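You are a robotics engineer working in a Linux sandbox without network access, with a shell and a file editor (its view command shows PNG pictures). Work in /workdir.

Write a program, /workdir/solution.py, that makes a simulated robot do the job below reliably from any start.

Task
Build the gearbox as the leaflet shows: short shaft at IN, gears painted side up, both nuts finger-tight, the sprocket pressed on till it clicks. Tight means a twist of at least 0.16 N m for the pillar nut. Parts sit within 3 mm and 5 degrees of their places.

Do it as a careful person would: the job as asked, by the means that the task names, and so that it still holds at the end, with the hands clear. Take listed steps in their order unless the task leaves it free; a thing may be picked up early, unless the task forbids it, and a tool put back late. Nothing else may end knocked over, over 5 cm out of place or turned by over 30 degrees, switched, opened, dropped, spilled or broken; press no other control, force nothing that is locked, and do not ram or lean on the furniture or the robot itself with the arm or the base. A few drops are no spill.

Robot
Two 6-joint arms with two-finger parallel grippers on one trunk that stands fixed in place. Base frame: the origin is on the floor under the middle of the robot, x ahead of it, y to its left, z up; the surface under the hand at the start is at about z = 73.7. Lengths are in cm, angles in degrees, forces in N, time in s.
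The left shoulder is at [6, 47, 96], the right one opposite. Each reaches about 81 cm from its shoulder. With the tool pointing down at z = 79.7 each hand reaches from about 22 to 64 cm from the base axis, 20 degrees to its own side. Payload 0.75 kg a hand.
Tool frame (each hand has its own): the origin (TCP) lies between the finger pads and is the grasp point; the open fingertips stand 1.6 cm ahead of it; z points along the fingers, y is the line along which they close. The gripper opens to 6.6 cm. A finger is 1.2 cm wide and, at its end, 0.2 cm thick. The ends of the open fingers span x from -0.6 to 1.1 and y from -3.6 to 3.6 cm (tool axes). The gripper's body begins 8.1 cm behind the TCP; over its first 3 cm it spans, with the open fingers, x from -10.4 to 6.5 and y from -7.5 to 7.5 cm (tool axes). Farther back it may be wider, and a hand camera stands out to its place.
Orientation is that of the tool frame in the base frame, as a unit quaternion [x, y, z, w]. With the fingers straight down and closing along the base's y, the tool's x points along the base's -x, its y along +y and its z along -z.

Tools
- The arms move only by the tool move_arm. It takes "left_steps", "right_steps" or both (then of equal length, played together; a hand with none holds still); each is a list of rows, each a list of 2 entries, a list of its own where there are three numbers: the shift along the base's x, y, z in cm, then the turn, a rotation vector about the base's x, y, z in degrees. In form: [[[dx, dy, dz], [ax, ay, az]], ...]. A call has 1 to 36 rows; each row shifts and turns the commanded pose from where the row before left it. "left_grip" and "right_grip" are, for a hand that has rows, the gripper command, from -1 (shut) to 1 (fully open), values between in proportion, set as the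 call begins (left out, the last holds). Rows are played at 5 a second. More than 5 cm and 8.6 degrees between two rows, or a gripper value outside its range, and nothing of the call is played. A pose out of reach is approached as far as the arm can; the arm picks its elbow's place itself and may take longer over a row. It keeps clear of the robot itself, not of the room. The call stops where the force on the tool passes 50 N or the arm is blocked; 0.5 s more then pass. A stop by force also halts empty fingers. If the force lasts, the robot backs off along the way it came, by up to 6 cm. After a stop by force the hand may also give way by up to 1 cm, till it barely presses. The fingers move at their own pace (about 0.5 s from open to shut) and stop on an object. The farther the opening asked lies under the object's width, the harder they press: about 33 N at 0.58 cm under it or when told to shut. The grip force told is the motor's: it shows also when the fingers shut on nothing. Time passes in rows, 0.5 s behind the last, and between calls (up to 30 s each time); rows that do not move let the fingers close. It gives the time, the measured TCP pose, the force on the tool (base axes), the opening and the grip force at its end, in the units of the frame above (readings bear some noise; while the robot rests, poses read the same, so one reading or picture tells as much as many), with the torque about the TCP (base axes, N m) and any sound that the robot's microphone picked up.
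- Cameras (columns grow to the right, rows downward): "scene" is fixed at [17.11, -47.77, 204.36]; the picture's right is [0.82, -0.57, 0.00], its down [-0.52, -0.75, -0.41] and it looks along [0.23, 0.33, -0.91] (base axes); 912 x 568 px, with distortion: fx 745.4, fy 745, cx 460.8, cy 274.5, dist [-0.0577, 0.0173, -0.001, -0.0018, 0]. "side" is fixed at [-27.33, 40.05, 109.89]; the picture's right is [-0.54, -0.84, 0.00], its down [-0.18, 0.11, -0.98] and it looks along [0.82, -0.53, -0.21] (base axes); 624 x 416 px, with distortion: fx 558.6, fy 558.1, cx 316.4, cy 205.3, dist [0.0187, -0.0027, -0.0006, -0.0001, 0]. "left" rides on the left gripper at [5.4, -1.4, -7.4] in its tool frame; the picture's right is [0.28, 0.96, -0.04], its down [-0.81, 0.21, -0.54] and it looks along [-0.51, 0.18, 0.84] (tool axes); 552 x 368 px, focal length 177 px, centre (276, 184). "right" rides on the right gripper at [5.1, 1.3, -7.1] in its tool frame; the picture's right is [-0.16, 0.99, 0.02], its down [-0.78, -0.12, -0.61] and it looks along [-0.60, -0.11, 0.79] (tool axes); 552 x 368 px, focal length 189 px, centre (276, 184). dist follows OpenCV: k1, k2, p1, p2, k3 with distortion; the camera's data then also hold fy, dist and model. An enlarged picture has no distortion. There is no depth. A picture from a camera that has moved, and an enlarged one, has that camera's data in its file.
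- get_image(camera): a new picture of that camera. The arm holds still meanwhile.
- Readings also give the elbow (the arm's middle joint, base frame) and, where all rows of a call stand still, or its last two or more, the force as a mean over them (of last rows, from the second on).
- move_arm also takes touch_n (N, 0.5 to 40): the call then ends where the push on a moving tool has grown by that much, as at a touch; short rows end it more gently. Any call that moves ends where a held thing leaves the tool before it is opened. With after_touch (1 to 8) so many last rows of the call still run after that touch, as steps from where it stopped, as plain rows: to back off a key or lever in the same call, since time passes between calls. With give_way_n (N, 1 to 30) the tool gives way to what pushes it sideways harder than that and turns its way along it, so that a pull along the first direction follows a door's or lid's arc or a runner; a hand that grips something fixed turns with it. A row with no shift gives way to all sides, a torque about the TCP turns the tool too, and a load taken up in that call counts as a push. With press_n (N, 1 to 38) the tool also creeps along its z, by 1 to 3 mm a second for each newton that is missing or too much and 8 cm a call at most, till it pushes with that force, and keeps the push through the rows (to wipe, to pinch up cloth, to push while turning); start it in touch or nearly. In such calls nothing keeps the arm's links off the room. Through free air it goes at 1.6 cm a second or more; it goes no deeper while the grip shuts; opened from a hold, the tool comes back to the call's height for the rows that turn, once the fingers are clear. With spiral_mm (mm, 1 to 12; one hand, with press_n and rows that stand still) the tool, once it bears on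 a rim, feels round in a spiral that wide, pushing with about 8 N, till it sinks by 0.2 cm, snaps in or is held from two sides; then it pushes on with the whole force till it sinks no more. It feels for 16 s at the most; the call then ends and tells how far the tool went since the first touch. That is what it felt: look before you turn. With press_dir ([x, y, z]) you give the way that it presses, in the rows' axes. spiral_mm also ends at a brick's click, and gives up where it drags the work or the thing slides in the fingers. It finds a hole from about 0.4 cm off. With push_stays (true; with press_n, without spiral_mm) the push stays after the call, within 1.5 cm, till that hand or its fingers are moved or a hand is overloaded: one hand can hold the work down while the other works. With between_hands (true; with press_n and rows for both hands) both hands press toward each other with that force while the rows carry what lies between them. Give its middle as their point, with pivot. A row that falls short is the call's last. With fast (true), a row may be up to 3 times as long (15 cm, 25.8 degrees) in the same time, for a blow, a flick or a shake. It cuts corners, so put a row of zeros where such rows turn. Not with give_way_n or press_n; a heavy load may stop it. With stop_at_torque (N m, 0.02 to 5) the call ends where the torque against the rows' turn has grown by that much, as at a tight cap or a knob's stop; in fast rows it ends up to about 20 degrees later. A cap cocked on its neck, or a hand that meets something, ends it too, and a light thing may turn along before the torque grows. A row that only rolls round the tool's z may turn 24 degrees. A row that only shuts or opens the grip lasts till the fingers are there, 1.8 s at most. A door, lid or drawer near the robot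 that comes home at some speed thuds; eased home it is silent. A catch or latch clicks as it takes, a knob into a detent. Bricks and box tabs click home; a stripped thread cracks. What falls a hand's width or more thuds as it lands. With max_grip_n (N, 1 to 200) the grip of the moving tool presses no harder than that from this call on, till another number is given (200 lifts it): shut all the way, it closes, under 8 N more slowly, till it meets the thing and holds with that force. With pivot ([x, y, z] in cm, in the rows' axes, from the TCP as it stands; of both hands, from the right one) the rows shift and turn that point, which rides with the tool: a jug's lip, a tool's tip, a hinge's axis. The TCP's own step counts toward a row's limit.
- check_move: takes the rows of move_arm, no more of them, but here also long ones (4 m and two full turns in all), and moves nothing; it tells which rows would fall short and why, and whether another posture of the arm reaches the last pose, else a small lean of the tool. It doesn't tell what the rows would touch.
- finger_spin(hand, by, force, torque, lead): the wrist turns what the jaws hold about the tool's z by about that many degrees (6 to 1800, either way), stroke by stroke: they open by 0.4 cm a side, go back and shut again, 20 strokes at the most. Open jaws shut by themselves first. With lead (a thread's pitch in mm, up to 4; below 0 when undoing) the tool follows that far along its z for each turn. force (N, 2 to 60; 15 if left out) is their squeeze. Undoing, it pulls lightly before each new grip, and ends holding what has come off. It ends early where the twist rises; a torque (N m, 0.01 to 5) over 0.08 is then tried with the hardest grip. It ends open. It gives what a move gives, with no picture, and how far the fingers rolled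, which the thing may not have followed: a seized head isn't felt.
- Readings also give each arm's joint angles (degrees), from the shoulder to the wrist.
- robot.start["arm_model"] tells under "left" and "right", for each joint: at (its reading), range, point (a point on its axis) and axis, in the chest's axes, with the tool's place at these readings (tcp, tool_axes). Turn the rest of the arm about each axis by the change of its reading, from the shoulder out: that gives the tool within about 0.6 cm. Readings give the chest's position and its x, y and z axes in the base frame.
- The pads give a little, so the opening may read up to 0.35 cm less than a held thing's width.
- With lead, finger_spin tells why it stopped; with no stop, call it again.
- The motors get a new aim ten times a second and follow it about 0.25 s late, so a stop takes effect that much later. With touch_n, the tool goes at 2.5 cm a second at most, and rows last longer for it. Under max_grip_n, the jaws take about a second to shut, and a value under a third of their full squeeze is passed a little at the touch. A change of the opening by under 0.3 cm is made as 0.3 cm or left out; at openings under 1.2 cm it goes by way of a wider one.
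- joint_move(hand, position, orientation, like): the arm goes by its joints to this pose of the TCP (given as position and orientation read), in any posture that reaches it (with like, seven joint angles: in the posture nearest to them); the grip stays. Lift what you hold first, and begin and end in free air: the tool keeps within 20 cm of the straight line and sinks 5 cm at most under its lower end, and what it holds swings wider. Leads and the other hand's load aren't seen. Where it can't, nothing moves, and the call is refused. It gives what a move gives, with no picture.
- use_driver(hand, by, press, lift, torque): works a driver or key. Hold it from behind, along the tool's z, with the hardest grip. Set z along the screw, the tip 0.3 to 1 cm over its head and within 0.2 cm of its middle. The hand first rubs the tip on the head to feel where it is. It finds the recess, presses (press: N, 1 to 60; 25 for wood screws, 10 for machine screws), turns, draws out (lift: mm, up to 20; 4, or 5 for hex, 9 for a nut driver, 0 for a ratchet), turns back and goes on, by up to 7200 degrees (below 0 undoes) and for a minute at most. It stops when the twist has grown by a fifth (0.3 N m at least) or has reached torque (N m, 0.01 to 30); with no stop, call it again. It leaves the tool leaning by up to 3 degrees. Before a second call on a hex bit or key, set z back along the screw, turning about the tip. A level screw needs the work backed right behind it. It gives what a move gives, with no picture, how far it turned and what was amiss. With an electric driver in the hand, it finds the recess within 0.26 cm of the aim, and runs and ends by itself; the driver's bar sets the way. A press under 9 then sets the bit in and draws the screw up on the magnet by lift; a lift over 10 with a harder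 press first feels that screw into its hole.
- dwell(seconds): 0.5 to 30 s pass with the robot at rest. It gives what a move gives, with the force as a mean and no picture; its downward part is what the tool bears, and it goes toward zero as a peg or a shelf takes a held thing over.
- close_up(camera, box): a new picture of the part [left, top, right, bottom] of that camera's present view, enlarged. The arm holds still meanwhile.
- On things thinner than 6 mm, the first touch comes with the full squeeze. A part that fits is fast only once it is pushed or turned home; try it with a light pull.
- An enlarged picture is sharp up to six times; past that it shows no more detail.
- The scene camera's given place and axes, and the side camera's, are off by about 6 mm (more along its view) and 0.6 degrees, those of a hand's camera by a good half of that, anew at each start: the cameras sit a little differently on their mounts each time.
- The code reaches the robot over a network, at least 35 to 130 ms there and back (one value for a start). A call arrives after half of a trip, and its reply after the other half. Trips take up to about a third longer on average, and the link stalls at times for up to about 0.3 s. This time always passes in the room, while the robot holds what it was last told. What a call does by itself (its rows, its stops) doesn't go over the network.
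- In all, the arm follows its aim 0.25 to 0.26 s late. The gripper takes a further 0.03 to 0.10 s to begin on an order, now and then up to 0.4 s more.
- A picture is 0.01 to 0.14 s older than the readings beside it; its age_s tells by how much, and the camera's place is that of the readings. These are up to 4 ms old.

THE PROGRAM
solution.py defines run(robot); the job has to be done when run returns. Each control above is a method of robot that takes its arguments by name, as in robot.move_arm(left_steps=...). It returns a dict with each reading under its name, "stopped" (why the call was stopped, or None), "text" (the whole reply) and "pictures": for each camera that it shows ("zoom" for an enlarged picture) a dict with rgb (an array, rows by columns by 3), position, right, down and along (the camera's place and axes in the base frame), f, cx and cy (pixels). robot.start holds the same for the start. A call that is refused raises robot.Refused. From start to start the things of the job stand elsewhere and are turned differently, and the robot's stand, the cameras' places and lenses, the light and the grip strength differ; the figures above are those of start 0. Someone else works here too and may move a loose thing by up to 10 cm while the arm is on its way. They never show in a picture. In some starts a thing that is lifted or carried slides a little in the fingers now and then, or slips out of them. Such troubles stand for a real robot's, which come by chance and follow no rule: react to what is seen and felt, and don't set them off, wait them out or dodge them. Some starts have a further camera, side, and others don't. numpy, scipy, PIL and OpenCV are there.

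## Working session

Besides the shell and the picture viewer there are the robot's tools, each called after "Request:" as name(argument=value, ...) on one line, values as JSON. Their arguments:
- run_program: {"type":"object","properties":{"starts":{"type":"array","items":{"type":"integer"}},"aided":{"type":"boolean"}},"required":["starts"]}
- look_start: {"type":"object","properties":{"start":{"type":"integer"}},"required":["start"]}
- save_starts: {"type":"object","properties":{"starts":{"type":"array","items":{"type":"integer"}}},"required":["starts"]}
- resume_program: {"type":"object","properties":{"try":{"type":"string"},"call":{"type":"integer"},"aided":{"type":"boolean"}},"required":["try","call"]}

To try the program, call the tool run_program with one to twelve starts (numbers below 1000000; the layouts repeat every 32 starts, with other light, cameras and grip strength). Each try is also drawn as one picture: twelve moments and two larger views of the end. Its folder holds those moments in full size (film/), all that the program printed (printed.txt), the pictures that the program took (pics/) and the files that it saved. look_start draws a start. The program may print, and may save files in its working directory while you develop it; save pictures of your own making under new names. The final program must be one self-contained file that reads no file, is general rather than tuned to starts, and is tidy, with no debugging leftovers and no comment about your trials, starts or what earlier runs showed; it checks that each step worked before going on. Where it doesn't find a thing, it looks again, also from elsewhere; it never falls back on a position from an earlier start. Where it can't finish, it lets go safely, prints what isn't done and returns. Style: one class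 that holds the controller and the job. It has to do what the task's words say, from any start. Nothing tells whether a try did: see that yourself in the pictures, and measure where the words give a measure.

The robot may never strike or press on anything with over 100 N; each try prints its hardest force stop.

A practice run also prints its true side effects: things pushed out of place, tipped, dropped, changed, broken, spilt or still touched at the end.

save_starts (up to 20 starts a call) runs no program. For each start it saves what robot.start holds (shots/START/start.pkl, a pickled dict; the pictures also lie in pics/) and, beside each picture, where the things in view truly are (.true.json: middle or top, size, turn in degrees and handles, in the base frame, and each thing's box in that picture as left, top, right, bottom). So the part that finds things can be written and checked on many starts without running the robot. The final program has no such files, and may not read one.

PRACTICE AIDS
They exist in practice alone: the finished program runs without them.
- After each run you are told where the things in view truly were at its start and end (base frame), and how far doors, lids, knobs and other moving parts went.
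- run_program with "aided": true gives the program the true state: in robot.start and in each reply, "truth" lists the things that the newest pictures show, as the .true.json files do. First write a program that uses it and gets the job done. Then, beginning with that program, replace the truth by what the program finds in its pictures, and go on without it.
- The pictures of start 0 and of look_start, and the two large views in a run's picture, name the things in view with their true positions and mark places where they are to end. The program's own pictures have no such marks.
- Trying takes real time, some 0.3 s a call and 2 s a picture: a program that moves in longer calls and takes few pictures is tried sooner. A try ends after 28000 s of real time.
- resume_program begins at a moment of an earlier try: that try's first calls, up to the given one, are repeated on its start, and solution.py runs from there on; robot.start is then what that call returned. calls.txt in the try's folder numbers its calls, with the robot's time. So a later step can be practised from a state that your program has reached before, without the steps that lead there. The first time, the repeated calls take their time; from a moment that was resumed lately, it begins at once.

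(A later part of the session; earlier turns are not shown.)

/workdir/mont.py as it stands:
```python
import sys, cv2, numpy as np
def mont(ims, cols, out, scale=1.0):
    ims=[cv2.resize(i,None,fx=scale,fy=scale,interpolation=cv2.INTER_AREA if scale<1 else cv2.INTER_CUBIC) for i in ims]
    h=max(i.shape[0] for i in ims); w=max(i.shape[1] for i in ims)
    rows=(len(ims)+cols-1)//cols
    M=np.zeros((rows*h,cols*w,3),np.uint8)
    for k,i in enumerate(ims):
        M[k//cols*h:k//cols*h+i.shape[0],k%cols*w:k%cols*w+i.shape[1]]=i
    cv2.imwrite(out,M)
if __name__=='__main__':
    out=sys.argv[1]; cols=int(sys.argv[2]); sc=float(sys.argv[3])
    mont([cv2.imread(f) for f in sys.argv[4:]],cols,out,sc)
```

```bash
cd /workdir; cmp solution.py tmp/final_v3.py; ls runs/049_start100 runs/049_start100/film; sed -n '600,603p' runs/049_start100/calls.txt | cut -c1-500; for d in runs/049_*; do echo "$d printed:[$(cat $d/printed.txt)] snap:$(grep -c snap $d/calls.txt) left:$(grep -c 'left the tool' $d/calls.txt) thud:$(grep -c thud $d/calls.txt) crack:$(grep -c crack $d/calls.txt) torque:$(grep -c 'torque grew' $d/calls.txt) blocked:$(grep -c blocked $d/calls.txt)"; done
```

```text
runs/049_start100:
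calls.txt
film
film.png
pics
printed.txt
solution.py

runs/049_start100/film:
00_0s.png
01_35s.png
02_85s.png
03_156s.png
04_229s.png
05_319s.png
06_400s.png
07_554s.png
08_764s.png
09_942s.png
10_1105s.png
11_1243s.png
600 945.3 s close_up
601 946.9 s move_arm
602 947.0 s get_image
603 947.1 s close_up
runs/049_start100 printed:[] snap:0 left:0 thud:0 crack:0 torque:0 blocked:0
runs/049_start101 printed:[] snap:0 left:0 thud:0 crack:0 torque:0 blocked:0
runs/049_start102 printed:[] snap:0 left:0 thud:0 crack:0 torque:0 blocked:0
runs/049_start103 printed:[] snap:0 left:0 thud:0 crack:0 torque:0 blocked:0
runs/049_start104 printed:[] snap:0 left:0 thud:0 crack:0 torque:0 blocked:0
runs/049_start105 printed:[] snap:0 left:0 thud:0 crack:0 torque:0 blocked:0
runs/049_start106 printed:[] snap:0 left:0 thud:0 crack:0 torque:0 blocked:0
runs/049_start107 printed:[] snap:0 left:0 thud:0 crack:0 torque:0 blocked:0
runs/049_start108 printed:[] snap:0 left:0 thud:0 crack:0 torque:0 blocked:0
runs/049_start109 printed:[] snap:0 left:0 thud:0 crack:0 torque:0 blocked:0
runs/049_start110 printed:[] snap:0 left:0 thud:0 crack:0 torque:0 blocked:0
runs/049_start111 printed:[] snap:0 left:0 thud:0 crack:0 torque:0 blocked:0
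```

View /workdir/runs/049_start103/film.png

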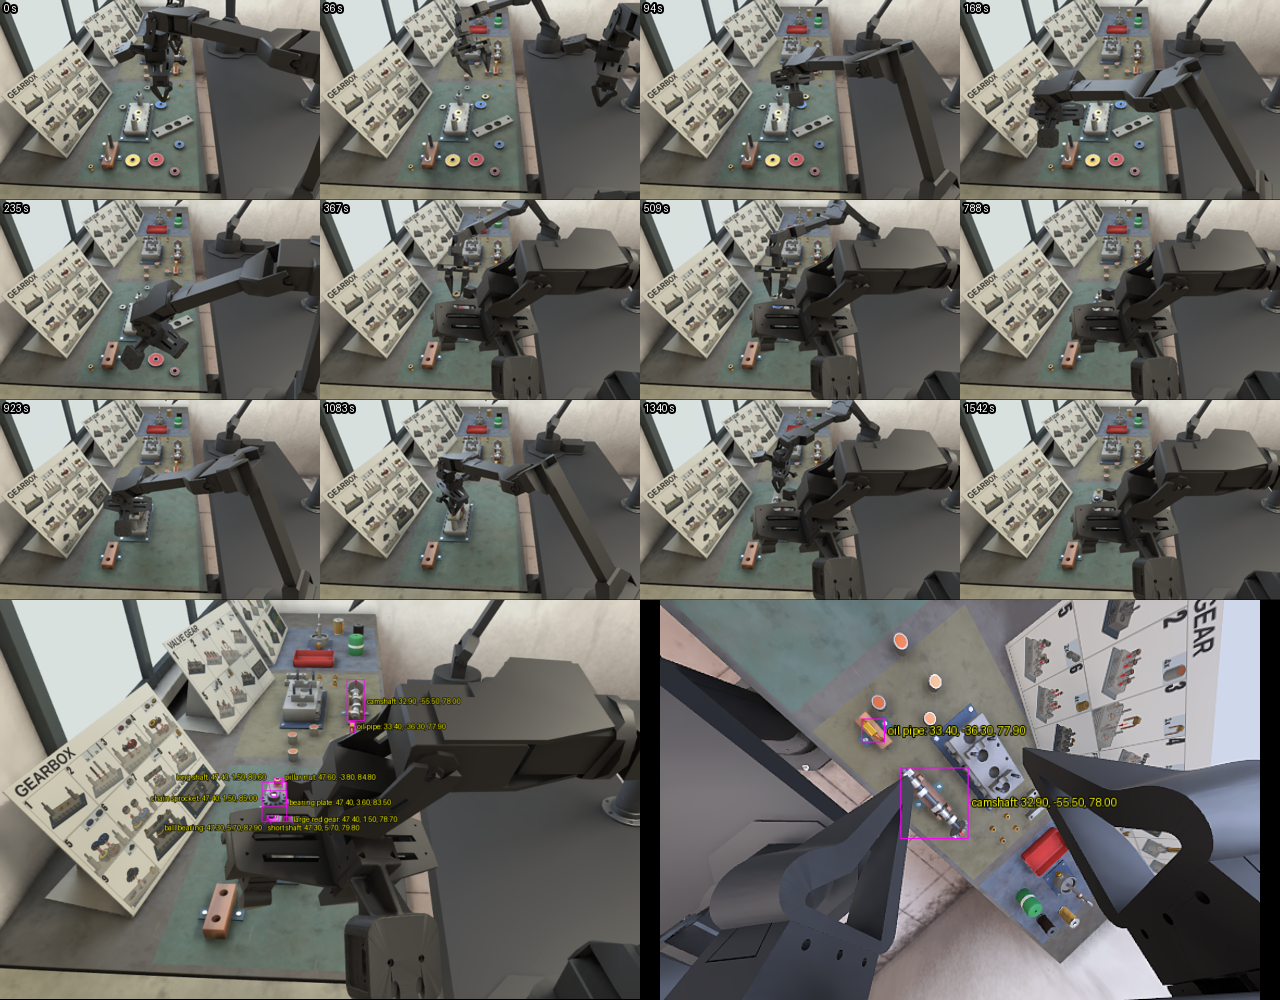

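```bash
cd /workdir && cat > t64.py <<'E'
import dl,cv2,glob,os,sys,numpy as np
ends=[];pre=[]
for d in sorted(glob.glob('runs/%s_*'%sys.argv[1])):
    F=sorted(glob.glob(d+'/pics/*.png'),key=lambda f:int(os.path.basename(f).split('_')[0]))
    def im(f,t,s=(414,276)):
        a=cv2.resize(cv2.imread(f),s,interpolation=cv2.INTER_AREA); cv2.putText(a,t,(4,20),0,.6,(0,255,255),2); return a
    w=cv2.imread(F[-2]); a=im(F[-1],d[-3:],(330,220)); ends.append(np.hstack([a,cv2.resize(w[40:300,146:406],(220,220))]))
    sc=[i for i,f in enumerate(F) if f.endswith('scene.png') and i>30]; print(d,len(F),[os.path.basename(F[i]) for i in sc])
    for i in sc: pre+= [im(F[k],d[-3:]+' '+os.path.basename(F[k])[:3],(270,180)) for k in range(i-9,i,2)]
dl.mont(ends,3,'tmp/a.png',1); dl.mont(pre,5,'tmp/b.png',0.9)
E
python3 t64.py 049
```

```text
runs/049_start100 241 []
runs/049_start101 257 []
runs/049_start102 239 []
runs/049_start103 275 ['439_scene.png']
runs/049_start104 262 []
runs/049_start105 303 ['181_scene.png', '542_scene.png']
runs/049_start106 234 []
runs/049_start107 259 ['177_scene.png']
runs/049_start108 281 ['643_scene.png']
runs/049_start109 267 ['216_scene.png']
runs/049_start110 309 ['828_scene.png']
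runs/049_start111 295 ['375_scene.png', '475_scene.png']
```

View /workdir/tmp/a.png

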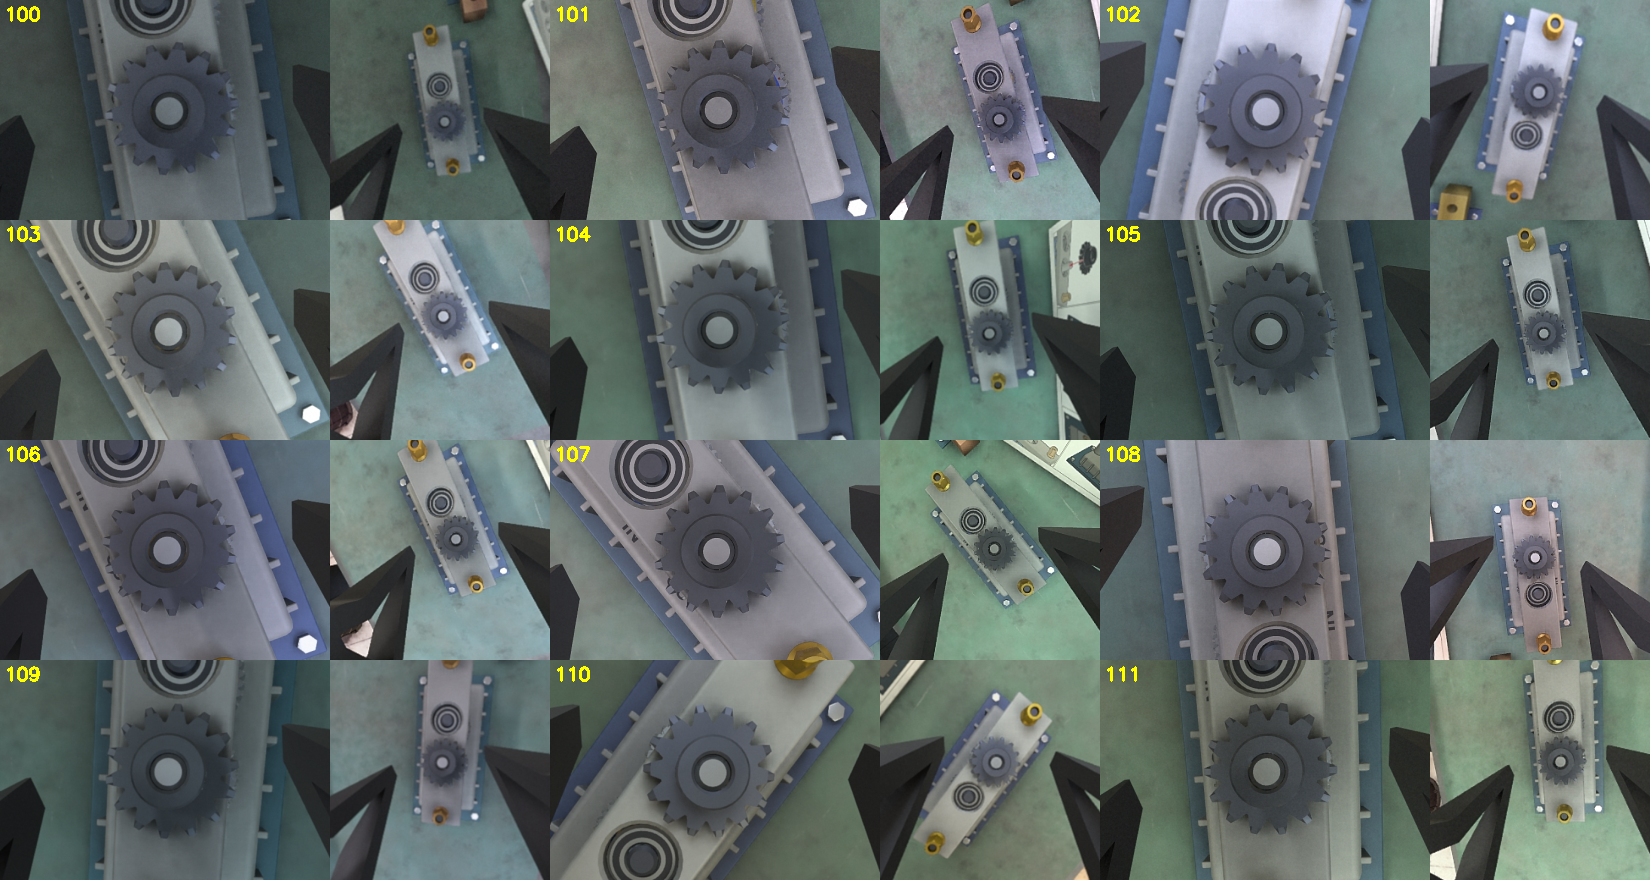

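View /workdir/tmp/b.png

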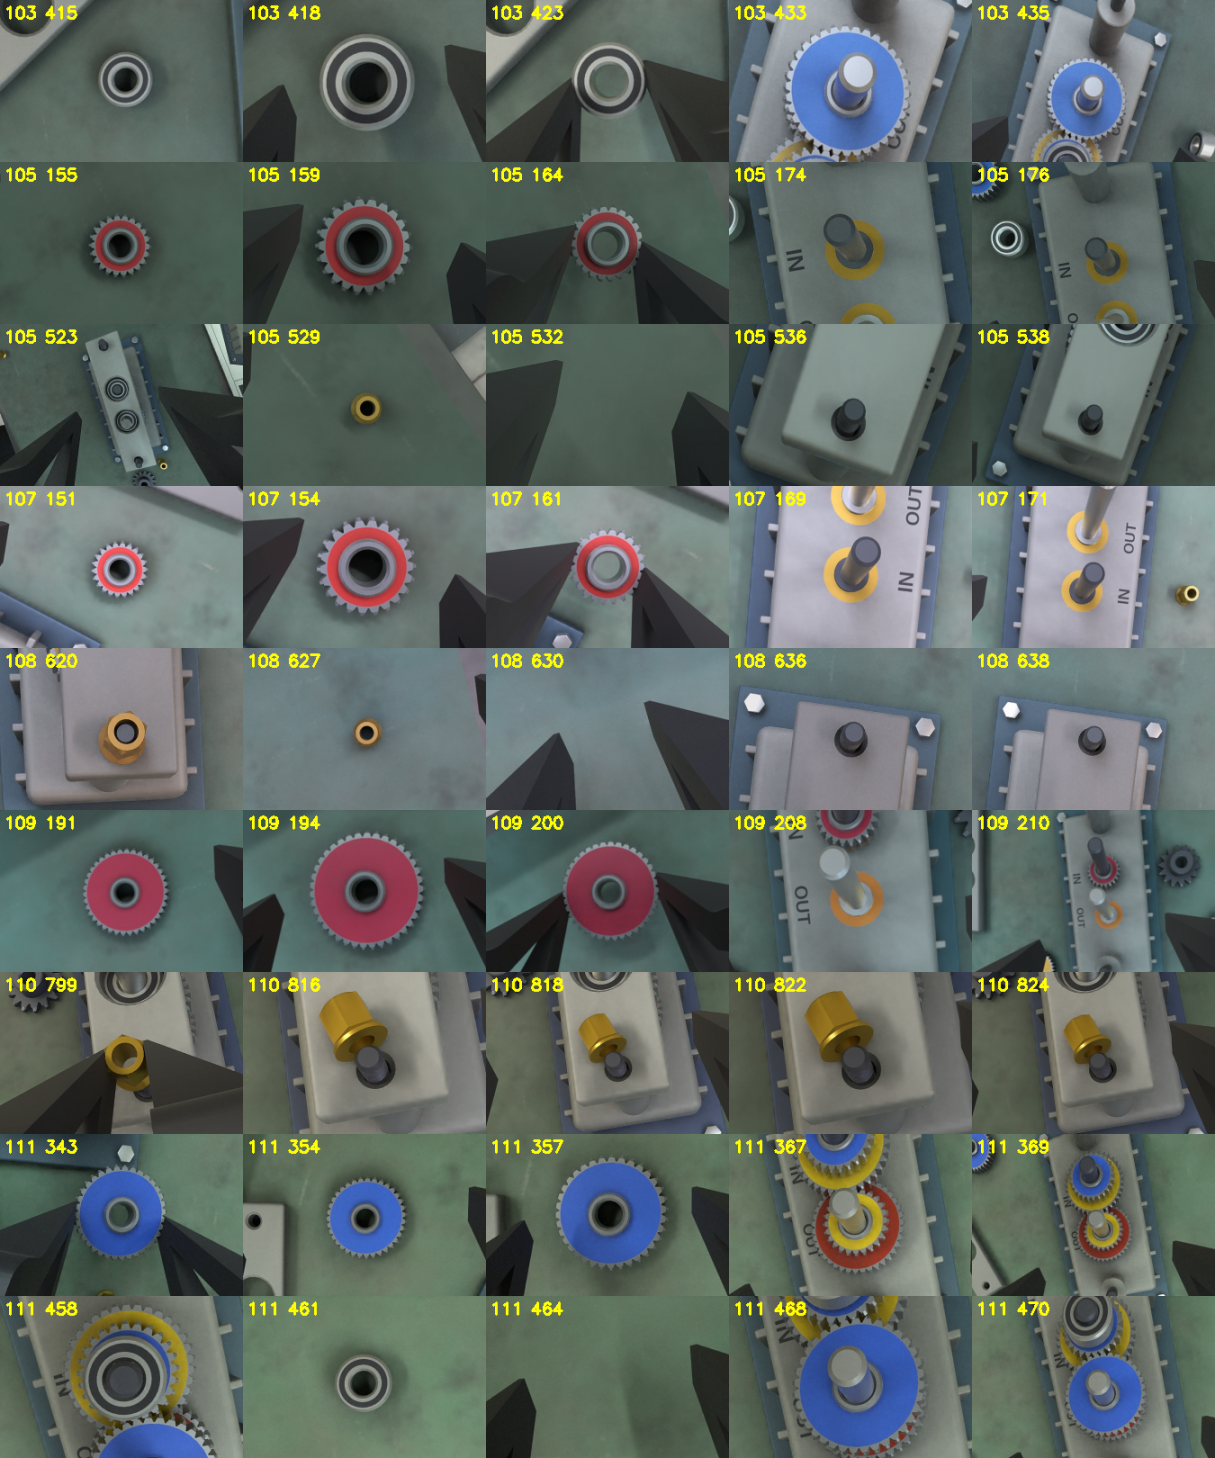

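```bash
cd /workdir; cmp solution.py tmp/final_v3.py && echo same
```

```text
same
```

Request:
run_program(starts=[112,116,118,122,124,125,126,127,128,129,130,131])

```text
start 112: the program ran to its end; ended at 1409 s after 816 calls; force stops 0; side effects: none; picture: runs/050_start112/film.png
truly, at the start (base frame, cm): short shaft middle [58.0, 10.9, 77.9], turned -85.0 degrees; long shaft middle [57.5, 16.4, 78.7], turned -85.0 degrees; small red gear middle [36.2, -32.5, 74.0], turned 84.0 degrees; large red gear middle [51.2, 21.0, 74.0], turned 101.0 degrees; large yellow gear middle [61.3, -3.6, 74.0], turned 111.0 degrees; small yellow gear middle [44.1, 9.0, 74.0], turned -66.0 degrees; small blue gear middle [34.1, 14.7, 74.0], turned -99.0 degrees; large blue gear middle [50.8, -23.5, 74.0], turned 17.0 degrees; ball bearing middle [56.6, -25.2, 74.0], turned -1.0 degrees; ball bearing middle [31.6, 3.3, 74.0], turned 76.0 degrees; bearing plate middle [38.1, -2.0, 73.9], turned -82.0 degrees; pillar nut middle [49.8, -35.8, 74.0], turned 164.0 degrees; pillar nut middle [66.3, -28.5, 74.0], turned -156.0 degrees; chain sprocket middle [38.9, -17.8, 74.1], turned 65.0 degrees
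truly, at the end (base frame, cm): short shaft middle [52.3, -3.3, 78.5], turned -69.0 degrees; long shaft middle [52.6, -7.4, 79.3], turned -74.0 degrees; small red gear middle [52.2, -3.3, 77.5], turned -16.0 degrees; large red gear middle [52.6, -7.4, 77.5], turned 132.0 degrees; large yellow gear middle [52.3, -3.3, 78.9], turned 133.0 degrees; small yellow gear middle [52.6, -7.4, 78.9], turned -46.0 degrees; small blue gear middle [52.2, -3.3, 80.2], turned -44.0 degrees; large blue gear middle [52.7, -7.4, 80.2], turned -42.0 degrees; ball bearing middle [52.3, -3.3, 81.6], turned 13.0 degrees; ball bearing middle [52.6, -7.4, 81.6], turned 56.0 degrees; bearing plate middle [52.5, -5.4, 82.2], turned -85.0 degrees; pillar nut middle [53.1, -12.7, 83.4], turned -126.0 degrees; pillar nut middle [51.8, 1.9, 83.4], turned 141.0 degrees; chain sprocket middle [52.6, -7.4, 83.6], turned 20.0 degrees; oil pipe middle [41.0, -46.1, 76.7], turned -85.0 degrees; tappet bucket middle [45.7, -40.2, 74.7], turned -54.0 degrees

start 116: the program ran to its end; ended at 1561 s after 865 calls; force stops 0; side effects: none; picture: runs/050_start116/film.png
truly, at the start (base frame, cm): short shaft middle [54.3, 30.8, 78.5], turned -84.0 degrees; long shaft middle [54.9, 25.6, 79.2], turned -84.0 degrees; small red gear middle [57.9, 13.2, 74.8], turned -33.0 degrees; large red gear middle [48.6, -7.4, 74.8], turned 64.0 degrees; large yellow gear middle [39.3, 34.7, 74.8], turned 4.0 degrees; small yellow gear middle [38.4, 27.5, 74.8], turned -25.0 degrees; small blue gear middle [36.4, -1.8, 74.8], turned 26.0 degrees; large blue gear middle [44.0, 28.4, 74.8], turned 146.0 degrees; ball bearing middle [49.3, -15.2, 74.8], turned -89.0 degrees; ball bearing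 middle [35.0, -25.1, 74.8], turned 112.0 degrees; bearing plate middle [35.2, 9.6, 74.7], turned -7.0 degrees; pillar nut middle [43.5, -14.9, 74.8], turned -29.0 degrees; pillar nut middle [26.7, 26.4, 74.8], turned -66.0 degrees; chain sprocket middle [58.4, -1.8, 74.8], turned 77.0 degrees; oil pipe middle [39.1, -31.9, 77.4], turned -84.0 degrees; tappet bucket middle [53.4, -27.9, 75.5], turned -127.0 degrees
truly, at the end (base frame, cm): short shaft middle [49.5, 11.0, 79.1], turned -89.0 degrees; long shaft middle [49.9, 7.1, 79.8], turned -92.0 degrees; small red gear middle [49.4, 11.1, 78.1], turned -32.0 degrees; large red gear middle [49.9, 7.1, 78.1], turned 54.0 degrees; large yellow gear middle [49.4, 11.1, 79.4], turned 39.0 degrees; small yellow gear middle [49.9, 7.1, 79.4], turned 63.0 degrees; small blue gear middle [49.4, 11.1, 80.7], turned 46.0 degrees; large blue gear middle [49.9, 7.1, 80.7], turned 171.0 degrees; ball bearing middle [49.5, 11.0, 82.1], turned -25.0 degrees; ball bearing middle [49.9, 7.1, 82.0], turned -113.0 degrees; bearing plate middle [49.7, 9.1, 82.6], turned -84.0 degrees; pillar nut middle [50.4, 2.1, 83.8], turned -55.0 degrees; pillar nut middle [48.9, 16.0, 83.8], turned 22.0 degrees; chain sprocket middle [49.9, 7.1, 84.0], turned 90.0 degrees; camshaft middle [40.2, -51.0, 77.7], turned -84.0 degrees; oil pipe middle [39.1, -31.9, 77.4], turned -84.0 degrees

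start 118: the program ran to its end; ended at 1886 s after 1148 calls; force stops 0; side effects: none; picture: runs/050_start118/film.png
truly, at the start (base frame, cm): short shaft middle [56.3, 20.7, 79.5], turned -80.0 degrees; long shaft middle [57.3, 15.2, 80.3], turned -80.0 degrees; small red gear middle [42.9, 9.0, 75.6], turned -155.0 degrees; large red gear middle [46.3, 19.5, 75.6], turned -173.0 degrees; large yellow gear middle [47.3, -15.5, 75.6], turned 176.0 degrees; small yellow gear middle [33.5, 15.2, 75.6], turned 146.0 degrees; small blue gear middle [38.1, -31.1, 75.6], turned -65.0 degrees; large blue gear middle [54.3, -30.0, 75.6], turned -154.0 degrees; ball bearing middle [61.1, -13.2, 75.5], turned 92.0 degrees; ball bearing middle [68.0, -27.4, 75.5], turned 171.0 degrees; bearing plate middle [38.1, 2.5, 75.5], turned -78.0 degrees; pillar nut middle [59.0, 4.9, 75.6], turned -57.0 degrees; pillar nut middle [47.0, 14.1, 75.6], turned -31.0 degrees; chain sprocket middle [53.9, -18.3, 75.6], turned -134.0 degrees; oil pipe middle [45.0, -43.0, 78.0], turned -80.0 degrees; tappet bucket middle [49.7, -40.2, 76.1], turned -93.0 degrees
truly, at the end (base frame, cm): short shaft middle [52.7, 0.6, 80.1], turned -88.0 degrees; long shaft middle [53.4, -3.5, 80.9], turned -72.0 degrees; small red gear middle [52.7, 0.6, 79.1], turned -145.0 degrees; large red gear middle [53.4, -3.6, 79.0], turned -133.0 degrees; large yellow gear middle [52.7, 0.6, 80.4], turned 166.0 degrees; small yellow gear middle [53.4, -3.6, 80.4], turned 155.0 degrees; small blue gear middle [52.7, 0.6, 81.8], turned -160.0 degrees; large blue gear middle [53.4, -3.6, 81.8], turned -28.0 degrees; ball bearing middle [52.7, 0.6, 83.2], turned 52.0 degrees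; ball bearing middle [53.4, -3.6, 83.2], turned -154.0 degrees; bearing plate middle [53.0, -1.5, 83.8], turned -80.0 degrees; pillar nut middle [54.3, -8.7, 85.1], turned -145.0 degrees; pillar nut middle [51.8, 5.8, 85.1], turned 73.0 degrees; chain sprocket middle [53.4, -3.5, 85.3], turned -146.0 degrees; oil pipe middle [45.0, -43.0, 78.0], turned -80.0 degrees; tappet bucket middle [49.7, -40.2, 76.1], turned -93.0 degrees

start 122: the program ran to its end; ended at 2008 s after 1148 calls; force stops 0; side effects: none; picture: runs/050_start122/film.png
truly, at the start (base frame, cm): short shaft middle [57.5, 20.9, 78.6], turned -80.0 degrees; long shaft middle [58.5, 15.4, 79.4], turned -80.0 degrees; small red gear middle [60.2, -22.6, 74.7], turned -158.0 degrees; large red gear middle [65.1, -27.5, 74.7], turned -131.0 degrees; large yellow gear middle [42.7, 10.8, 74.7], turned -71.0 degrees; small yellow gear middle [37.0, 14.8, 74.7], turned -134.0 degrees; small blue gear middle [52.5, 25.0, 74.7], turned -176.0 degrees; large blue gear middle [54.6, -17.2, 74.7], turned 35.0 degrees; ball bearing middle [49.4, 17.2, 74.7], turned -145.0 degrees; ball bearing middle [41.8, -17.2, 74.7], turned -149.0 degrees; bearing plate middle [41.0, -3.3, 74.6], turned 102.0 degrees; pillar nut middle [62.7, -3.8, 74.7], turned 26.0 degrees; pillar nut middle [29.1, 18.0, 74.7], turned 104.0 degrees; chain sprocket middle [44.3, -23.0, 74.8], turned 31.0 degrees; oil pipe middle [46.2, -42.8, 77.5], turned -80.0 degrees; tappet bucket middle [57.5, -36.8, 75.4], turned -102.0 degrees
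truly, at the end (base frame, cm): short shaft middle [53.9, 0.8, 79.2], turned -73.0 degrees; long shaft middle [54.6, -3.4, 80.0], turned -69.0 degrees; small red gear middle [53.9, 0.8, 78.2], turned 157.0 degrees; large red gear middle [54.6, -3.4, 78.2], turned -76.0 degrees; large yellow gear middle [53.9, 0.8, 79.6], turned -15.0 degrees; small yellow gear middle [54.6, -3.3, 79.6], turned -114.0 degrees; small blue gear middle [53.9, 0.7, 81.0], turned -161.0 degrees; large blue gear middle [54.6, -3.4, 81.0], turned 40.0 degrees; ball bearing middle [53.9, 0.7, 82.4], turned -120.0 degrees; ball bearing middle [54.6, -3.4, 82.4], turned 176.0 degrees; bearing plate middle [54.2, -1.3, 82.9], turned 100.0 degrees; pillar nut middle [55.5, -8.6, 84.2], turned 3.0 degrees; pillar nut middle [53.0, 6.0, 84.2], turned 163.0 degrees; chain sprocket middle [54.6, -3.4, 84.4], turned -51.0 degrees; oil pipe middle [46.2, -42.8, 77.5], turned -80.0 degrees; orange plug lead middle [50.0, 45.8, 74.4]

start 124: the program ran to its end; ended at 1236 s after 716 calls; force stops 0; side effects: none; picture: runs/050_start124/film.png
truly, at the start (base frame, cm): short shaft middle [52.7, 10.0, 78.3], turned -90.0 degrees; long shaft middle [52.7, 15.2, 79.1], turned -90.0 degrees; small red gear middle [40.9, -32.7, 74.7], turned -11.0 degrees; large red gear middle [46.0, 17.8, 74.7], turned 113.0 degrees; large yellow gear middle [37.5, -24.1, 74.7], turned -101.0 degrees; small yellow gear middle [57.0, -17.3, 74.7], turned -71.0 degrees; small blue gear middle [25.8, 16.2, 74.7], turned -163.0 degrees; large blue gear middle [54.2, 1.4, 74.7], turned 144.0 degrees; ball bearing middle [54.8, -30.9, 74.6], turned 87.0 degrees; ball bearing middle [53.9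, -9.2, 74.6], turned 136.0 degrees; bearing plate middle [31.0, -0.5, 74.6], turned -67.0 degrees; pillar nut middle [38.4, 11.3, 74.7], turned -17.0 degrees; pillar nut middle [25.6, -32.3, 74.7], turned 139.0 degrees; chain sprocket middle [48.5, -22.8, 74.7], turned 153.0 degrees
truly, at the end (base frame, cm): short shaft middle [45.7, -4.0, 78.9], turned -91.0 degrees; long shaft middle [45.8, -7.9, 79.6], turned -76.0 degrees; small red gear middle [45.7, -4.0, 77.9], turned 154.0 degrees; large red gear middle [45.8, -7.9, 77.9], turned 127.0 degrees; large yellow gear middle [45.7, -4.0, 79.2], turned -152.0 degrees; small yellow gear middle [45.8, -7.9, 79.2], turned -52.0 degrees; small blue gear middle [45.7, -4.0, 80.5], turned -88.0 degrees; large blue gear middle [45.8, -7.9, 80.5], turned 134.0 degrees; ball bearing middle [45.7, -4.0, 81.9], turned 87.0 degrees; ball bearing middle [45.8, -7.9, 81.8], turned 136.0 degrees; bearing plate middle [45.8, -5.9, 82.3], turned -90.0 degrees; pillar nut middle [45.8, -12.8, 83.5], turned -88.0 degrees; pillar nut middle [45.7, 0.9, 83.5], turned -104.0 degrees; chain sprocket middle [45.8, -7.9, 83.7], turned 133.0 degrees; oil pipe middle [30.9, -45.5, 77.2], turned -90.0 degrees; tappet bucket middle [36.3, -44.3, 75.5], turned -136.0 degrees

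start 125: the program ran to its end; ended at 1315 s after 729 calls; force stops 0; side effects: none; picture: runs/050_start125/film.png
truly, at the start (base frame, cm): short shaft middle [52.3, 9.3, 77.4], turned -98.0 degrees; long shaft middle [51.6, 4.0, 78.2], turned -98.0 degrees; small red gear middle [49.3, -25.3, 73.7], turned 170.0 degrees; large red gear middle [41.6, 3.5, 73.7], turned -176.0 degrees; large yellow gear middle [35.7, -38.8, 73.7], turned -99.0 degrees; small yellow gear middle [33.8, -28.4, 73.7], turned 114.0 degrees; small blue gear middle [39.4, -29.3, 73.7], turned 90.0 degrees; large blue gear middle [33.4, -7.3, 73.7], turned -142.0 degrees; ball bearing middle [52.0, -2.2, 73.7], turned 78.0 degrees; ball bearing middle [32.7, 3.5, 73.7], turned 178.0 degrees; bearing plate middle [23.8, -5.0, 73.6], turned -105.0 degrees; pillar nut middle [24.7, 13.6, 73.7], turned 143.0 degrees; pillar nut middle [48.9, -37.1, 73.7], turned -73.0 degrees; chain sprocket middle [34.6, 14.1, 73.8], turned 145.0 degrees; tappet bucket middle [33.9, -47.5, 74.5], turned -102.0 degrees; oil pipe middle [22.5, -48.0, 76.2], turned -98.0 degrees
truly, at the end (base frame, cm): short shaft middle [42.8, -8.8, 78.0], turned -100.0 degrees; long shaft middle [42.3, -12.7, 78.8], turned -68.0 degrees; small red gear middle [42.8, -8.8, 77.0], turned 174.0 degrees; large red gear middle [42.2, -12.8, 77.0], turned -100.0 degrees; large yellow gear middle [42.8, -8.8, 78.4], turned 165.0 degrees; small yellow gear middle [42.3, -12.7, 78.4], turned 34.0 degrees; small blue gear middle [42.8, -8.8, 79.7], turned 60.0 degrees; large blue gear middle [42.3, -12.8, 79.7], turned 142.0 degrees; ball bearing middle [42.3, -12.7, 81.0], turned 74.0 degrees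; ball bearing middle [42.8, -8.8, 81.0], turned 163.0 degrees; bearing plate middle [42.5, -10.7, 81.5], turned 83.0 degrees; pillar nut middle [43.5, -3.8, 82.8], turned 65.0 degrees; pillar nut middle [41.6, -17.7, 82.8], turned -43.0 degrees; chain sprocket middle [42.3, -12.7, 83.0], turned 161.0 degrees; oil pipe middle [22.5, -48.0, 76.2], turned -98.0 degrees; tappet bucket middle [33.9, -47.5, 74.5], turned -102.0 degrees

start 126: the program ran to its end; ended at 1363 s after 748 calls; force stops 0; side effects: none; picture: runs/050_start126/film.png
truly, at the start (base frame, cm): short shaft middle [53.9, 29.9, 78.5], turned -90.0 degrees; long shaft middle [53.9, 24.7, 79.3], turned -90.0 degrees; small red gear middle [47.3, -17.6, 74.9], turned 170.0 degrees; large red gear middle [37.9, 6.3, 74.9], turned -42.0 degrees; large yellow gear middle [41.6, -21.1, 74.9], turned -154.0 degrees; small yellow gear middle [50.7, 35.3, 74.9], turned 15.0 degrees; small blue gear middle [55.8, 20.0, 74.9], turned 38.0 degrees; large blue gear middle [56.2, -9.6, 74.9], turned -117.0 degrees; ball bearing middle [55.6, 1.6, 74.9], turned -56.0 degrees; ball bearing middle [34.5, -7.1, 74.9], turned -28.0 degrees; bearing plate middle [28.5, 20.5, 74.8], turned 81.0 degrees; pillar nut middle [35.1, 16.4, 74.9], turned 47.0 degrees; pillar nut middle [34.1, 32.2, 74.9], turned 105.0 degrees; chain sprocket middle [45.0, 29.3, 75.0], turned -74.0 degrees; oil pipe middle [31.8, -30.7, 77.4], turned -90.0 degrees; tappet bucket middle [47.7, -25.6, 75.6], turned -92.0 degrees
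truly, at the end (base frame, cm): short shaft middle [46.9, 10.8, 79.1], turned -99.0 degrees; long shaft middle [46.9, 6.9, 79.8], turned -97.0 degrees; small red gear middle [46.9, 10.8, 78.1], turned 13.0 degrees; large red gear middle [46.9, 6.9, 78.1], turned -46.0 degrees; large yellow gear middle [46.9, 10.8, 79.4], turned 37.0 degrees; small yellow gear middle [46.9, 7.0, 79.4], turned 16.0 degrees; small blue gear middle [46.9, 10.8, 80.7], turned 18.0 degrees; large blue gear middle [46.9, 6.9, 80.7], turned -126.0 degrees; ball bearing middle [46.9, 6.9, 82.0], turned 34.0 degrees; ball bearing middle [46.9, 10.8, 82.0], turned -23.0 degrees; bearing plate middle [46.9, 8.9, 82.5], turned 90.0 degrees; pillar nut middle [46.9, 2.0, 83.7], turned 6.0 degrees; pillar nut middle [46.9, 15.7, 83.7], turned 90.0 degrees; chain sprocket middle [46.9, 6.9, 83.9], turned -54.0 degrees; camshaft middle [30.7, -49.8, 77.9], turned -90.0 degrees; oil pipe middle [31.8, -30.7, 77.4], turned -90.0 degrees

start 127: the program ran to its end; ended at 1366 s after 727 calls; force stops 0; side effects: none; picture: runs/050_start127/film.png
truly, at the start (base frame, cm): short shaft middle [52.7, 19.1, 77.8], turned -79.0 degrees; long shaft middle [51.7, 24.6, 78.6], turned -79.0 degrees; small red gear middle [56.8, -22.2, 73.9], turned -68.0 degrees; large red gear middle [58.0, 19.1, 73.9], turned -67.0 degrees; large yellow gear middle [52.4, -14.5, 73.9], turned 137.0 degrees; small yellow gear middle [37.4, 24.8, 73.9], turned 77.0 degrees; small blue gear middle [39.0, -5.3, 73.9], turned -163.0 degrees; large blue gear middle [33.6, -15.6, 73.9], turned 15.0 degrees; ball bearing middle [40.5, -16.9, 73.8], turned 109.0 degrees; ball bearing middle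 [24.1, 22.7, 73.8], turned -3.0 degrees; bearing plate middle [28.3, 5.2, 73.8], turned 106.0 degrees; pillar nut middle [52.0, -19.3, 73.9], turned 45.0 degrees; pillar nut middle [36.8, 16.9, 73.9], turned -179.0 degrees; chain sprocket middle [32.2, 17.5, 73.9], turned 124.0 degrees; orange plug lead middle [39.7, 59.7, 73.5]; spark plug boot middle [52.0, 59.8, 74.0], turned -79.0 degrees
truly, at the end (base frame, cm): short shaft middle [48.3, 4.4, 78.4], turned -86.0 degrees; long shaft middle [49.1, 0.3, 79.2], turned -66.0 degrees; small red gear middle [48.3, 4.4, 77.4], turned -32.0 degrees; large red gear middle [49.1, 0.3, 77.4], turned -133.0 degrees; large yellow gear middle [48.3, 4.4, 78.8], turned 122.0 degrees; small yellow gear middle [49.1, 0.3, 78.8], turned 130.0 degrees; small blue gear middle [48.3, 4.4, 80.2], turned -164.0 degrees; large blue gear middle [49.1, 0.3, 80.2], turned -36.0 degrees; ball bearing middle [49.1, 0.3, 81.5], turned 58.0 degrees; ball bearing middle [48.3, 4.4, 81.5], turned 91.0 degrees; bearing plate middle [48.6, 2.4, 82.1], turned -79.0 degrees; pillar nut middle [50.1, -4.9, 83.4], turned 114.0 degrees; pillar nut middle [47.3, 9.6, 83.4], turned -2.0 degrees; chain sprocket middle [49.1, 0.3, 83.6], turned -178.0 degrees; oil pipe middle [41.2, -39.3, 76.7], turned -79.0 degrees; tappet bucket middle [46.6, -38.6, 74.4], turned -52.0 degrees

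start 128: the program ran to its end; ended at 1479 s after 919 calls; force stops 0; side effects: none; picture: runs/050_start128/film.png
truly, at the start (base frame, cm): short shaft middle [57.1, 19.8, 78.1], turned -83.0 degrees; long shaft middle [57.8, 14.6, 78.9], turned -83.0 degrees; small red gear middle [55.0, 10.4, 74.4], turned 148.0 degrees; large red gear middle [38.1, -11.3, 74.4], turned -75.0 degrees; large yellow gear middle [45.5, 12.2, 74.4], turned 136.0 degrees; small yellow gear middle [45.2, -13.9, 74.4], turned -45.0 degrees; small blue gear middle [62.2, -22.5, 74.4], turned -50.0 degrees; large blue gear middle [44.7, -24.5, 74.4], turned -99.0 degrees; ball bearing middle [51.4, 17.2, 74.4], turned 104.0 degrees; ball bearing middle [53.8, -30.3, 74.4], turned 38.0 degrees; bearing plate middle [39.6, 3.8, 74.3], turned -81.0 degrees; pillar nut middle [59.9, -16.9, 74.4], turned 128.0 degrees; pillar nut middle [44.4, 1.1, 74.4], turned 175.0 degrees; chain sprocket middle [33.0, 6.0, 74.4], turned 137.0 degrees; oil pipe middle [43.1, -43.2, 76.8], turned -83.0 degrees; tappet bucket middle [47.7, -41.4, 75.1], turned -36.0 degrees
truly, at the end (base frame, cm): short shaft middle [52.6, -0.1, 78.7], turned -83.0 degrees; long shaft middle [53.1, -4.0, 79.4], turned -79.0 degrees; small red gear middle [52.6, 0.0, 77.7], turned 164.0 degrees; large red gear middle [53.2, -4.0, 77.7], turned -79.0 degrees; large yellow gear middle [52.6, -0.1, 79.0], turned 167.0 degrees; small yellow gear middle [53.2, -4.0, 79.0], turned -45.0 degrees; small blue gear middle [52.6, -0.1, 80.4], turned -11.0 degrees; large blue gear middle [53.1, -4.0, 80.4], turned -179.0 degrees; ball bearing middle [52.6, -0.1, 81.7], turned 120.0 degrees; ball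 bearing middle [53.1, -4.0, 81.6], turned 158.0 degrees; bearing plate middle [52.9, -2.0, 82.2], turned -83.0 degrees; pillar nut middle [53.8, -9.0, 83.4], turned -18.0 degrees; pillar nut middle [52.0, 4.9, 83.4], turned 9.0 degrees; chain sprocket middle [53.1, -4.0, 83.6], turned 112.0 degrees; oil pipe middle [43.1, -43.2, 76.8], turned -83.0 degrees; tappet bucket middle [47.7, -41.4, 75.1], turned -36.0 degrees

start 129: the program ran to its end; ended at 1232 s after 669 calls; force stops 0; side effects: none; picture: runs/050_start129/film.png
truly, at the start (base frame, cm): short shaft middle [58.9, -5.4, 78.9], turned -103.0 degrees; long shaft middle [60.2, 0.0, 79.7], turned -103.0 degrees; small red gear middle [29.6, -34.4, 75.0], turned -79.0 degrees; large red gear middle [58.5, -15.9, 75.0], turned -126.0 degrees; large yellow gear middle [29.2, -23.4, 75.0], turned 9.0 degrees; small yellow gear middle [44.5, -34.3, 75.0], turned -21.0 degrees; small blue gear middle [51.4, -4.1, 75.0], turned -89.0 degrees; large blue gear middle [39.1, -19.8, 75.0], turned 12.0 degrees; ball bearing middle [45.3, 1.7, 74.9], turned -35.0 degrees; ball bearing middle [49.6, -41.6, 74.9], turned 169.0 degrees; bearing plate middle [34.1, -9.5, 74.9], turned -101.0 degrees; pillar nut middle [49.7, 5.6, 75.0], turned -33.0 degrees; pillar nut middle [33.3, 8.0, 75.0], turned -66.0 degrees; chain sprocket middle [56.5, -28.6, 75.0], turned -111.0 degrees; tappet bucket middle [34.5, -50.1, 75.5], turned -161.0 degrees; gearbox leaflet middle [72.9, -19.9, 87.5], turned -103.0 degrees
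truly, at the end (base frame, cm): short shaft middle [49.0, -17.1, 79.4], turned -74.0 degrees; long shaft middle [48.1, -21.2, 80.2], turned -75.0 degrees; small red gear middle [49.0, -17.1, 78.4], turned -178.0 degrees; large red gear middle [48.1, -21.2, 78.4], turned -37.0 degrees; large yellow gear middle [49.0, -17.1, 79.8], turned -51.0 degrees; small yellow gear middle [48.1, -21.2, 79.8], turned -46.0 degrees; small blue gear middle [49.0, -17.1, 81.2], turned -8.0 degrees; large blue gear middle [48.1, -21.2, 81.2], turned 132.0 degrees; ball bearing middle [48.1, -21.2, 82.6], turned -19.0 degrees; ball bearing middle [49.0, -17.1, 82.6], turned 158.0 degrees; bearing plate middle [48.6, -19.1, 83.2], turned -103.0 degrees; pillar nut middle [46.9, -26.3, 84.4], turned 16.0 degrees; pillar nut middle [50.2, -12.0, 84.4], turned -35.0 degrees; chain sprocket middle [48.1, -21.2, 84.6], turned -82.0 degrees; oil pipe middle [25.0, -54.3, 77.8], turned -103.0 degrees; tappet bucket middle [34.5, -50.1, 75.5], turned -161.0 degrees

start 130: the program ran to its end; ended at 1301 s after 746 calls; force stops 0; side effects: none; picture: runs/050_start130/film.png
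truly, at the start (base frame, cm): short shaft middle [49.7, 33.7, 77.6], turned -80.0 degrees; long shaft middle [50.6, 28.5, 78.4], turned -80.0 degrees; small red gear middle [26.1, 31.2, 73.9], turned -24.0 degrees; large red gear middle [39.1, 2.8, 73.9], turned -129.0 degrees; large yellow gear middle [41.1, 27.3, 73.9], turned 151.0 degrees; small yellow gear middle [30.5, -12.6, 73.9], turned -47.0 degrees; small blue gear middle [39.5, 34.7, 73.9], turned 142.0 degrees; large blue gear middle [43.1, -3.8, 73.9], turned 14.0 degrees; ball bearing middle [58.4, -11.7, 73.8], turned -168.0 degrees; ball bearing middle [41.9, -10.8, 73.8], turned 133.0 degrees; bearing plate middle [28.4, 21.6, 73.8], turned 69.0 degrees; pillar nut middle [47.9, -14.9, 73.9], turned 54.0 degrees; pillar nut middle [55.2, 17.1, 73.9], turned -106.0 degrees; chain sprocket middle [52.9, -3.1, 73.9], turned -114.0 degrees; tappet bucket middle [49.7, -19.4, 74.5], turned -22.0 degrees; oil pipe middle [38.2, -29.8, 76.6], turned -80.0 degrees
truly, at the end (base frame, cm): short shaft middle [46.0, 13.7, 78.2], turned -70.0 degrees; long shaft middle [46.7, 9.7, 79.0], turned -81.0 degrees; small red gear middle [46.0, 13.7, 77.2], turned 107.0 degrees; large red gear middle [46.7, 9.7, 77.2], turned 141.0 degrees; large yellow gear middle [46.0, 13.7, 78.6], turned 167.0 degrees; small yellow gear middle [46.6, 9.7, 78.6], turned -36.0 degrees; small blue gear middle [46.0, 13.7, 79.9], turned 172.0 degrees; large blue gear middle [46.7, 9.7, 79.9], turned -41.0 degrees; ball bearing middle [46.6, 9.7, 81.2], turned -111.0 degrees; ball bearing middle [46.0, 13.7, 81.2], turned 113.0 degrees; bearing plate middle [46.3, 11.7, 81.8], turned 100.0 degrees; pillar nut middle [47.5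, 4.7, 83.0], turned -77.0 degrees; pillar nut middle [45.1, 18.6, 83.0], turned -11.0 degrees; chain sprocket middle [46.6, 9.7, 83.2], turned -97.0 degrees; camshaft middle [40.5, -48.9, 76.8], turned -80.0 degrees; oil pipe middle [38.2, -29.8, 76.6], turned -80.0 degrees

start 131: the program ran to its end; ended at 1548 s after 907 calls; force stops 0; side effects: none; picture: runs/050_start131/film.png
truly, at the start (base frame, cm): short shaft middle [58.4, 12.0, 78.3], turned -84.0 degrees; long shaft middle [57.8, 17.5, 79.1], turned -84.0 degrees; small red gear middle [43.7, -14.5, 74.4], turned -7.0 degrees; large red gear middle [37.6, 19.3, 74.4], turned -154.0 degrees; large yellow gear middle [43.6, -33.4, 74.4], turned 95.0 degrees; small yellow gear middle [42.6, -23.2, 74.4], turned 155.0 degrees; small blue gear middle [39.3, 10.8, 74.4], turned -152.0 degrees; large blue gear middle [63.5, -14.0, 74.4], turned -88.0 degrees; ball bearing middle [53.0, -28.4, 74.3], turned -156.0 degrees; ball bearing middle [44.5, 19.0, 74.3], turned 157.0 degrees; bearing plate middle [38.9, -1.8, 74.3], turned -107.0 degrees; pillar nut middle [58.0, -21.1, 74.4], turned -14.0 degrees; pillar nut middle [32.9, 9.6, 74.4], turned 15.0 degrees; chain sprocket middle [47.4, 13.1, 74.4], turned -20.0 degrees
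truly, at the end (base frame, cm): short shaft middle [53.0, -2.3, 78.9], turned -68.0 degrees; long shaft middle [53.5, -6.5, 79.7], turned -74.0 degrees; small red gear middle [53.0, -2.3, 77.9], turned -22.0 degrees; large red gear middle [53.5, -6.5, 77.9], turned -150.0 degrees; large yellow gear middle [53.0, -2.3, 79.3], turned -116.0 degrees; small yellow gear middle [53.4, -6.5, 79.3], turned 90.0 degrees; small blue gear middle [53.0, -2.3, 80.7], turned -117.0 degrees; large blue gear middle [53.5, -6.5, 80.7], turned -59.0 degrees; ball bearing middle [53.5, -6.5, 82.1], turned -35.0 degrees; ball bearing middle [53.0, -2.3, 82.0], turned -163.0 degrees; bearing plate middle [53.2, -4.4, 82.6], turned -84.0 degrees; pillar nut middle [54.0, -11.7, 83.9], turned -47.0 degrees; pillar nut middle [52.4, 2.9, 83.9], turned -26.0 degrees; chain sprocket middle [53.5, -6.5, 84.1], turned 9.0 degrees; oil pipe middle [42.7, -45.4, 77.2], turned -84.0 degrees; tappet bucket middle [50.4, -47.8, 75.0], turned -72.0 degrees
```

```bash
cd /workdir; cmp solution.py tmp/final_v3.py && echo same; cat runs/050_*/printed.txt | wc -c; sed -i "s/'tmp\/a.png',1)/'tmp\/a.png',0.75)/; s/'tmp\/b.png',0.9)/'tmp\/b.png',0.65)/" t64.py; python3 t64.py 050
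```

```text
same
0
runs/050_start112 255 []
runs/050_start116 269 ['289_scene.png']
runs/050_start118 272 []
runs/050_start122 281 ['549_scene.png']
runs/050_start124 235 []
runs/050_start125 246 []
runs/050_start126 256 []
runs/050_start127 224 []
runs/050_start128 269 ['234_scene.png']
runs/050_start129 257 ['367_scene.png']
runs/050_start130 237 []
runs/050_start131 259 ['207_scene.png']
```

View /workdir/tmp/a.png

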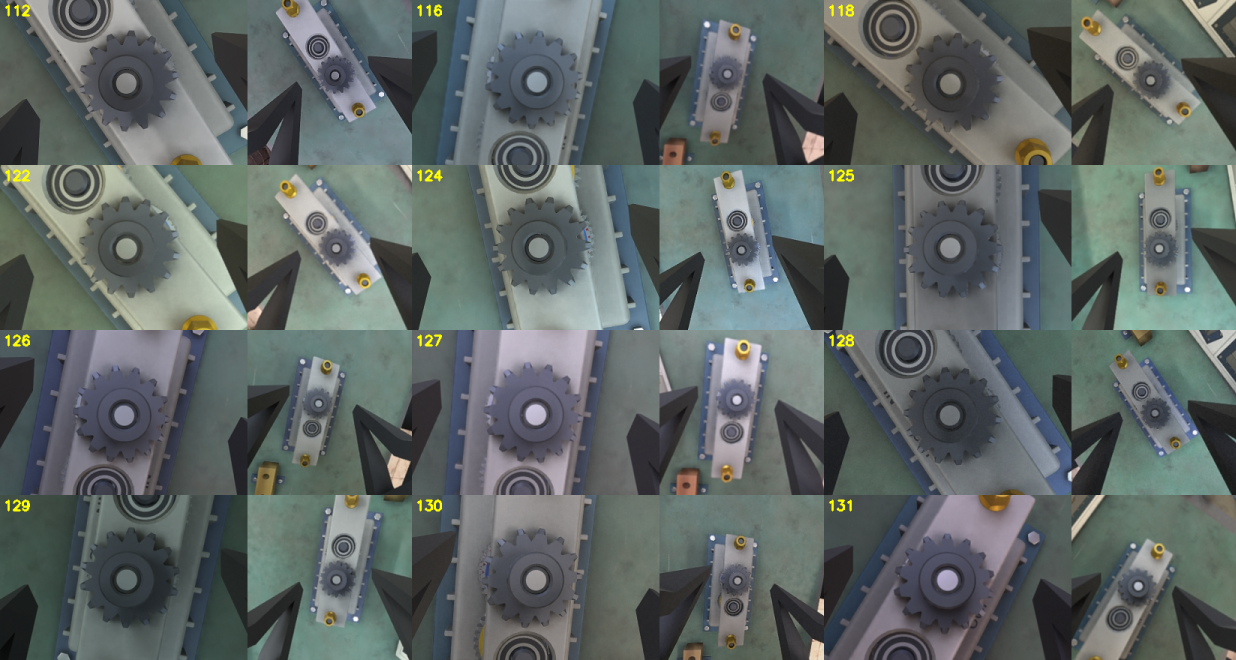

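View /workdir/tmp/b.png

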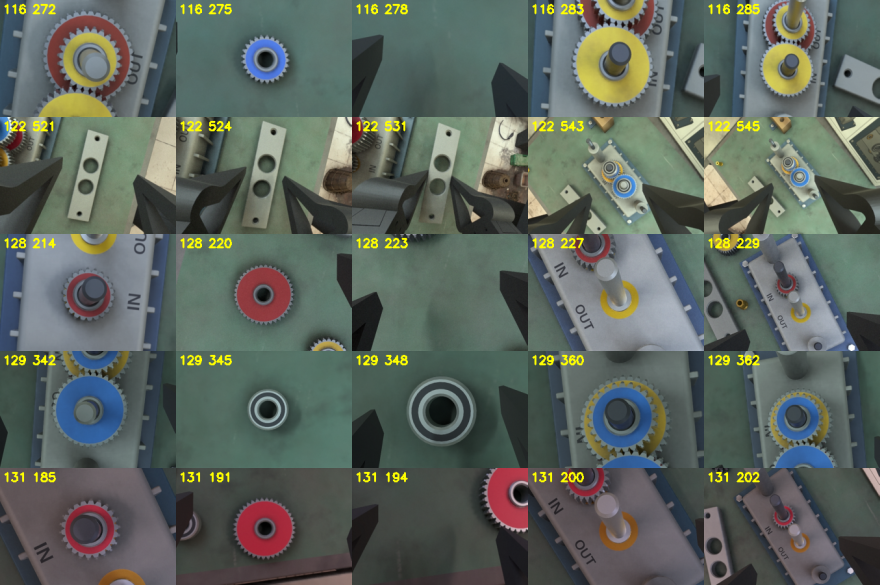

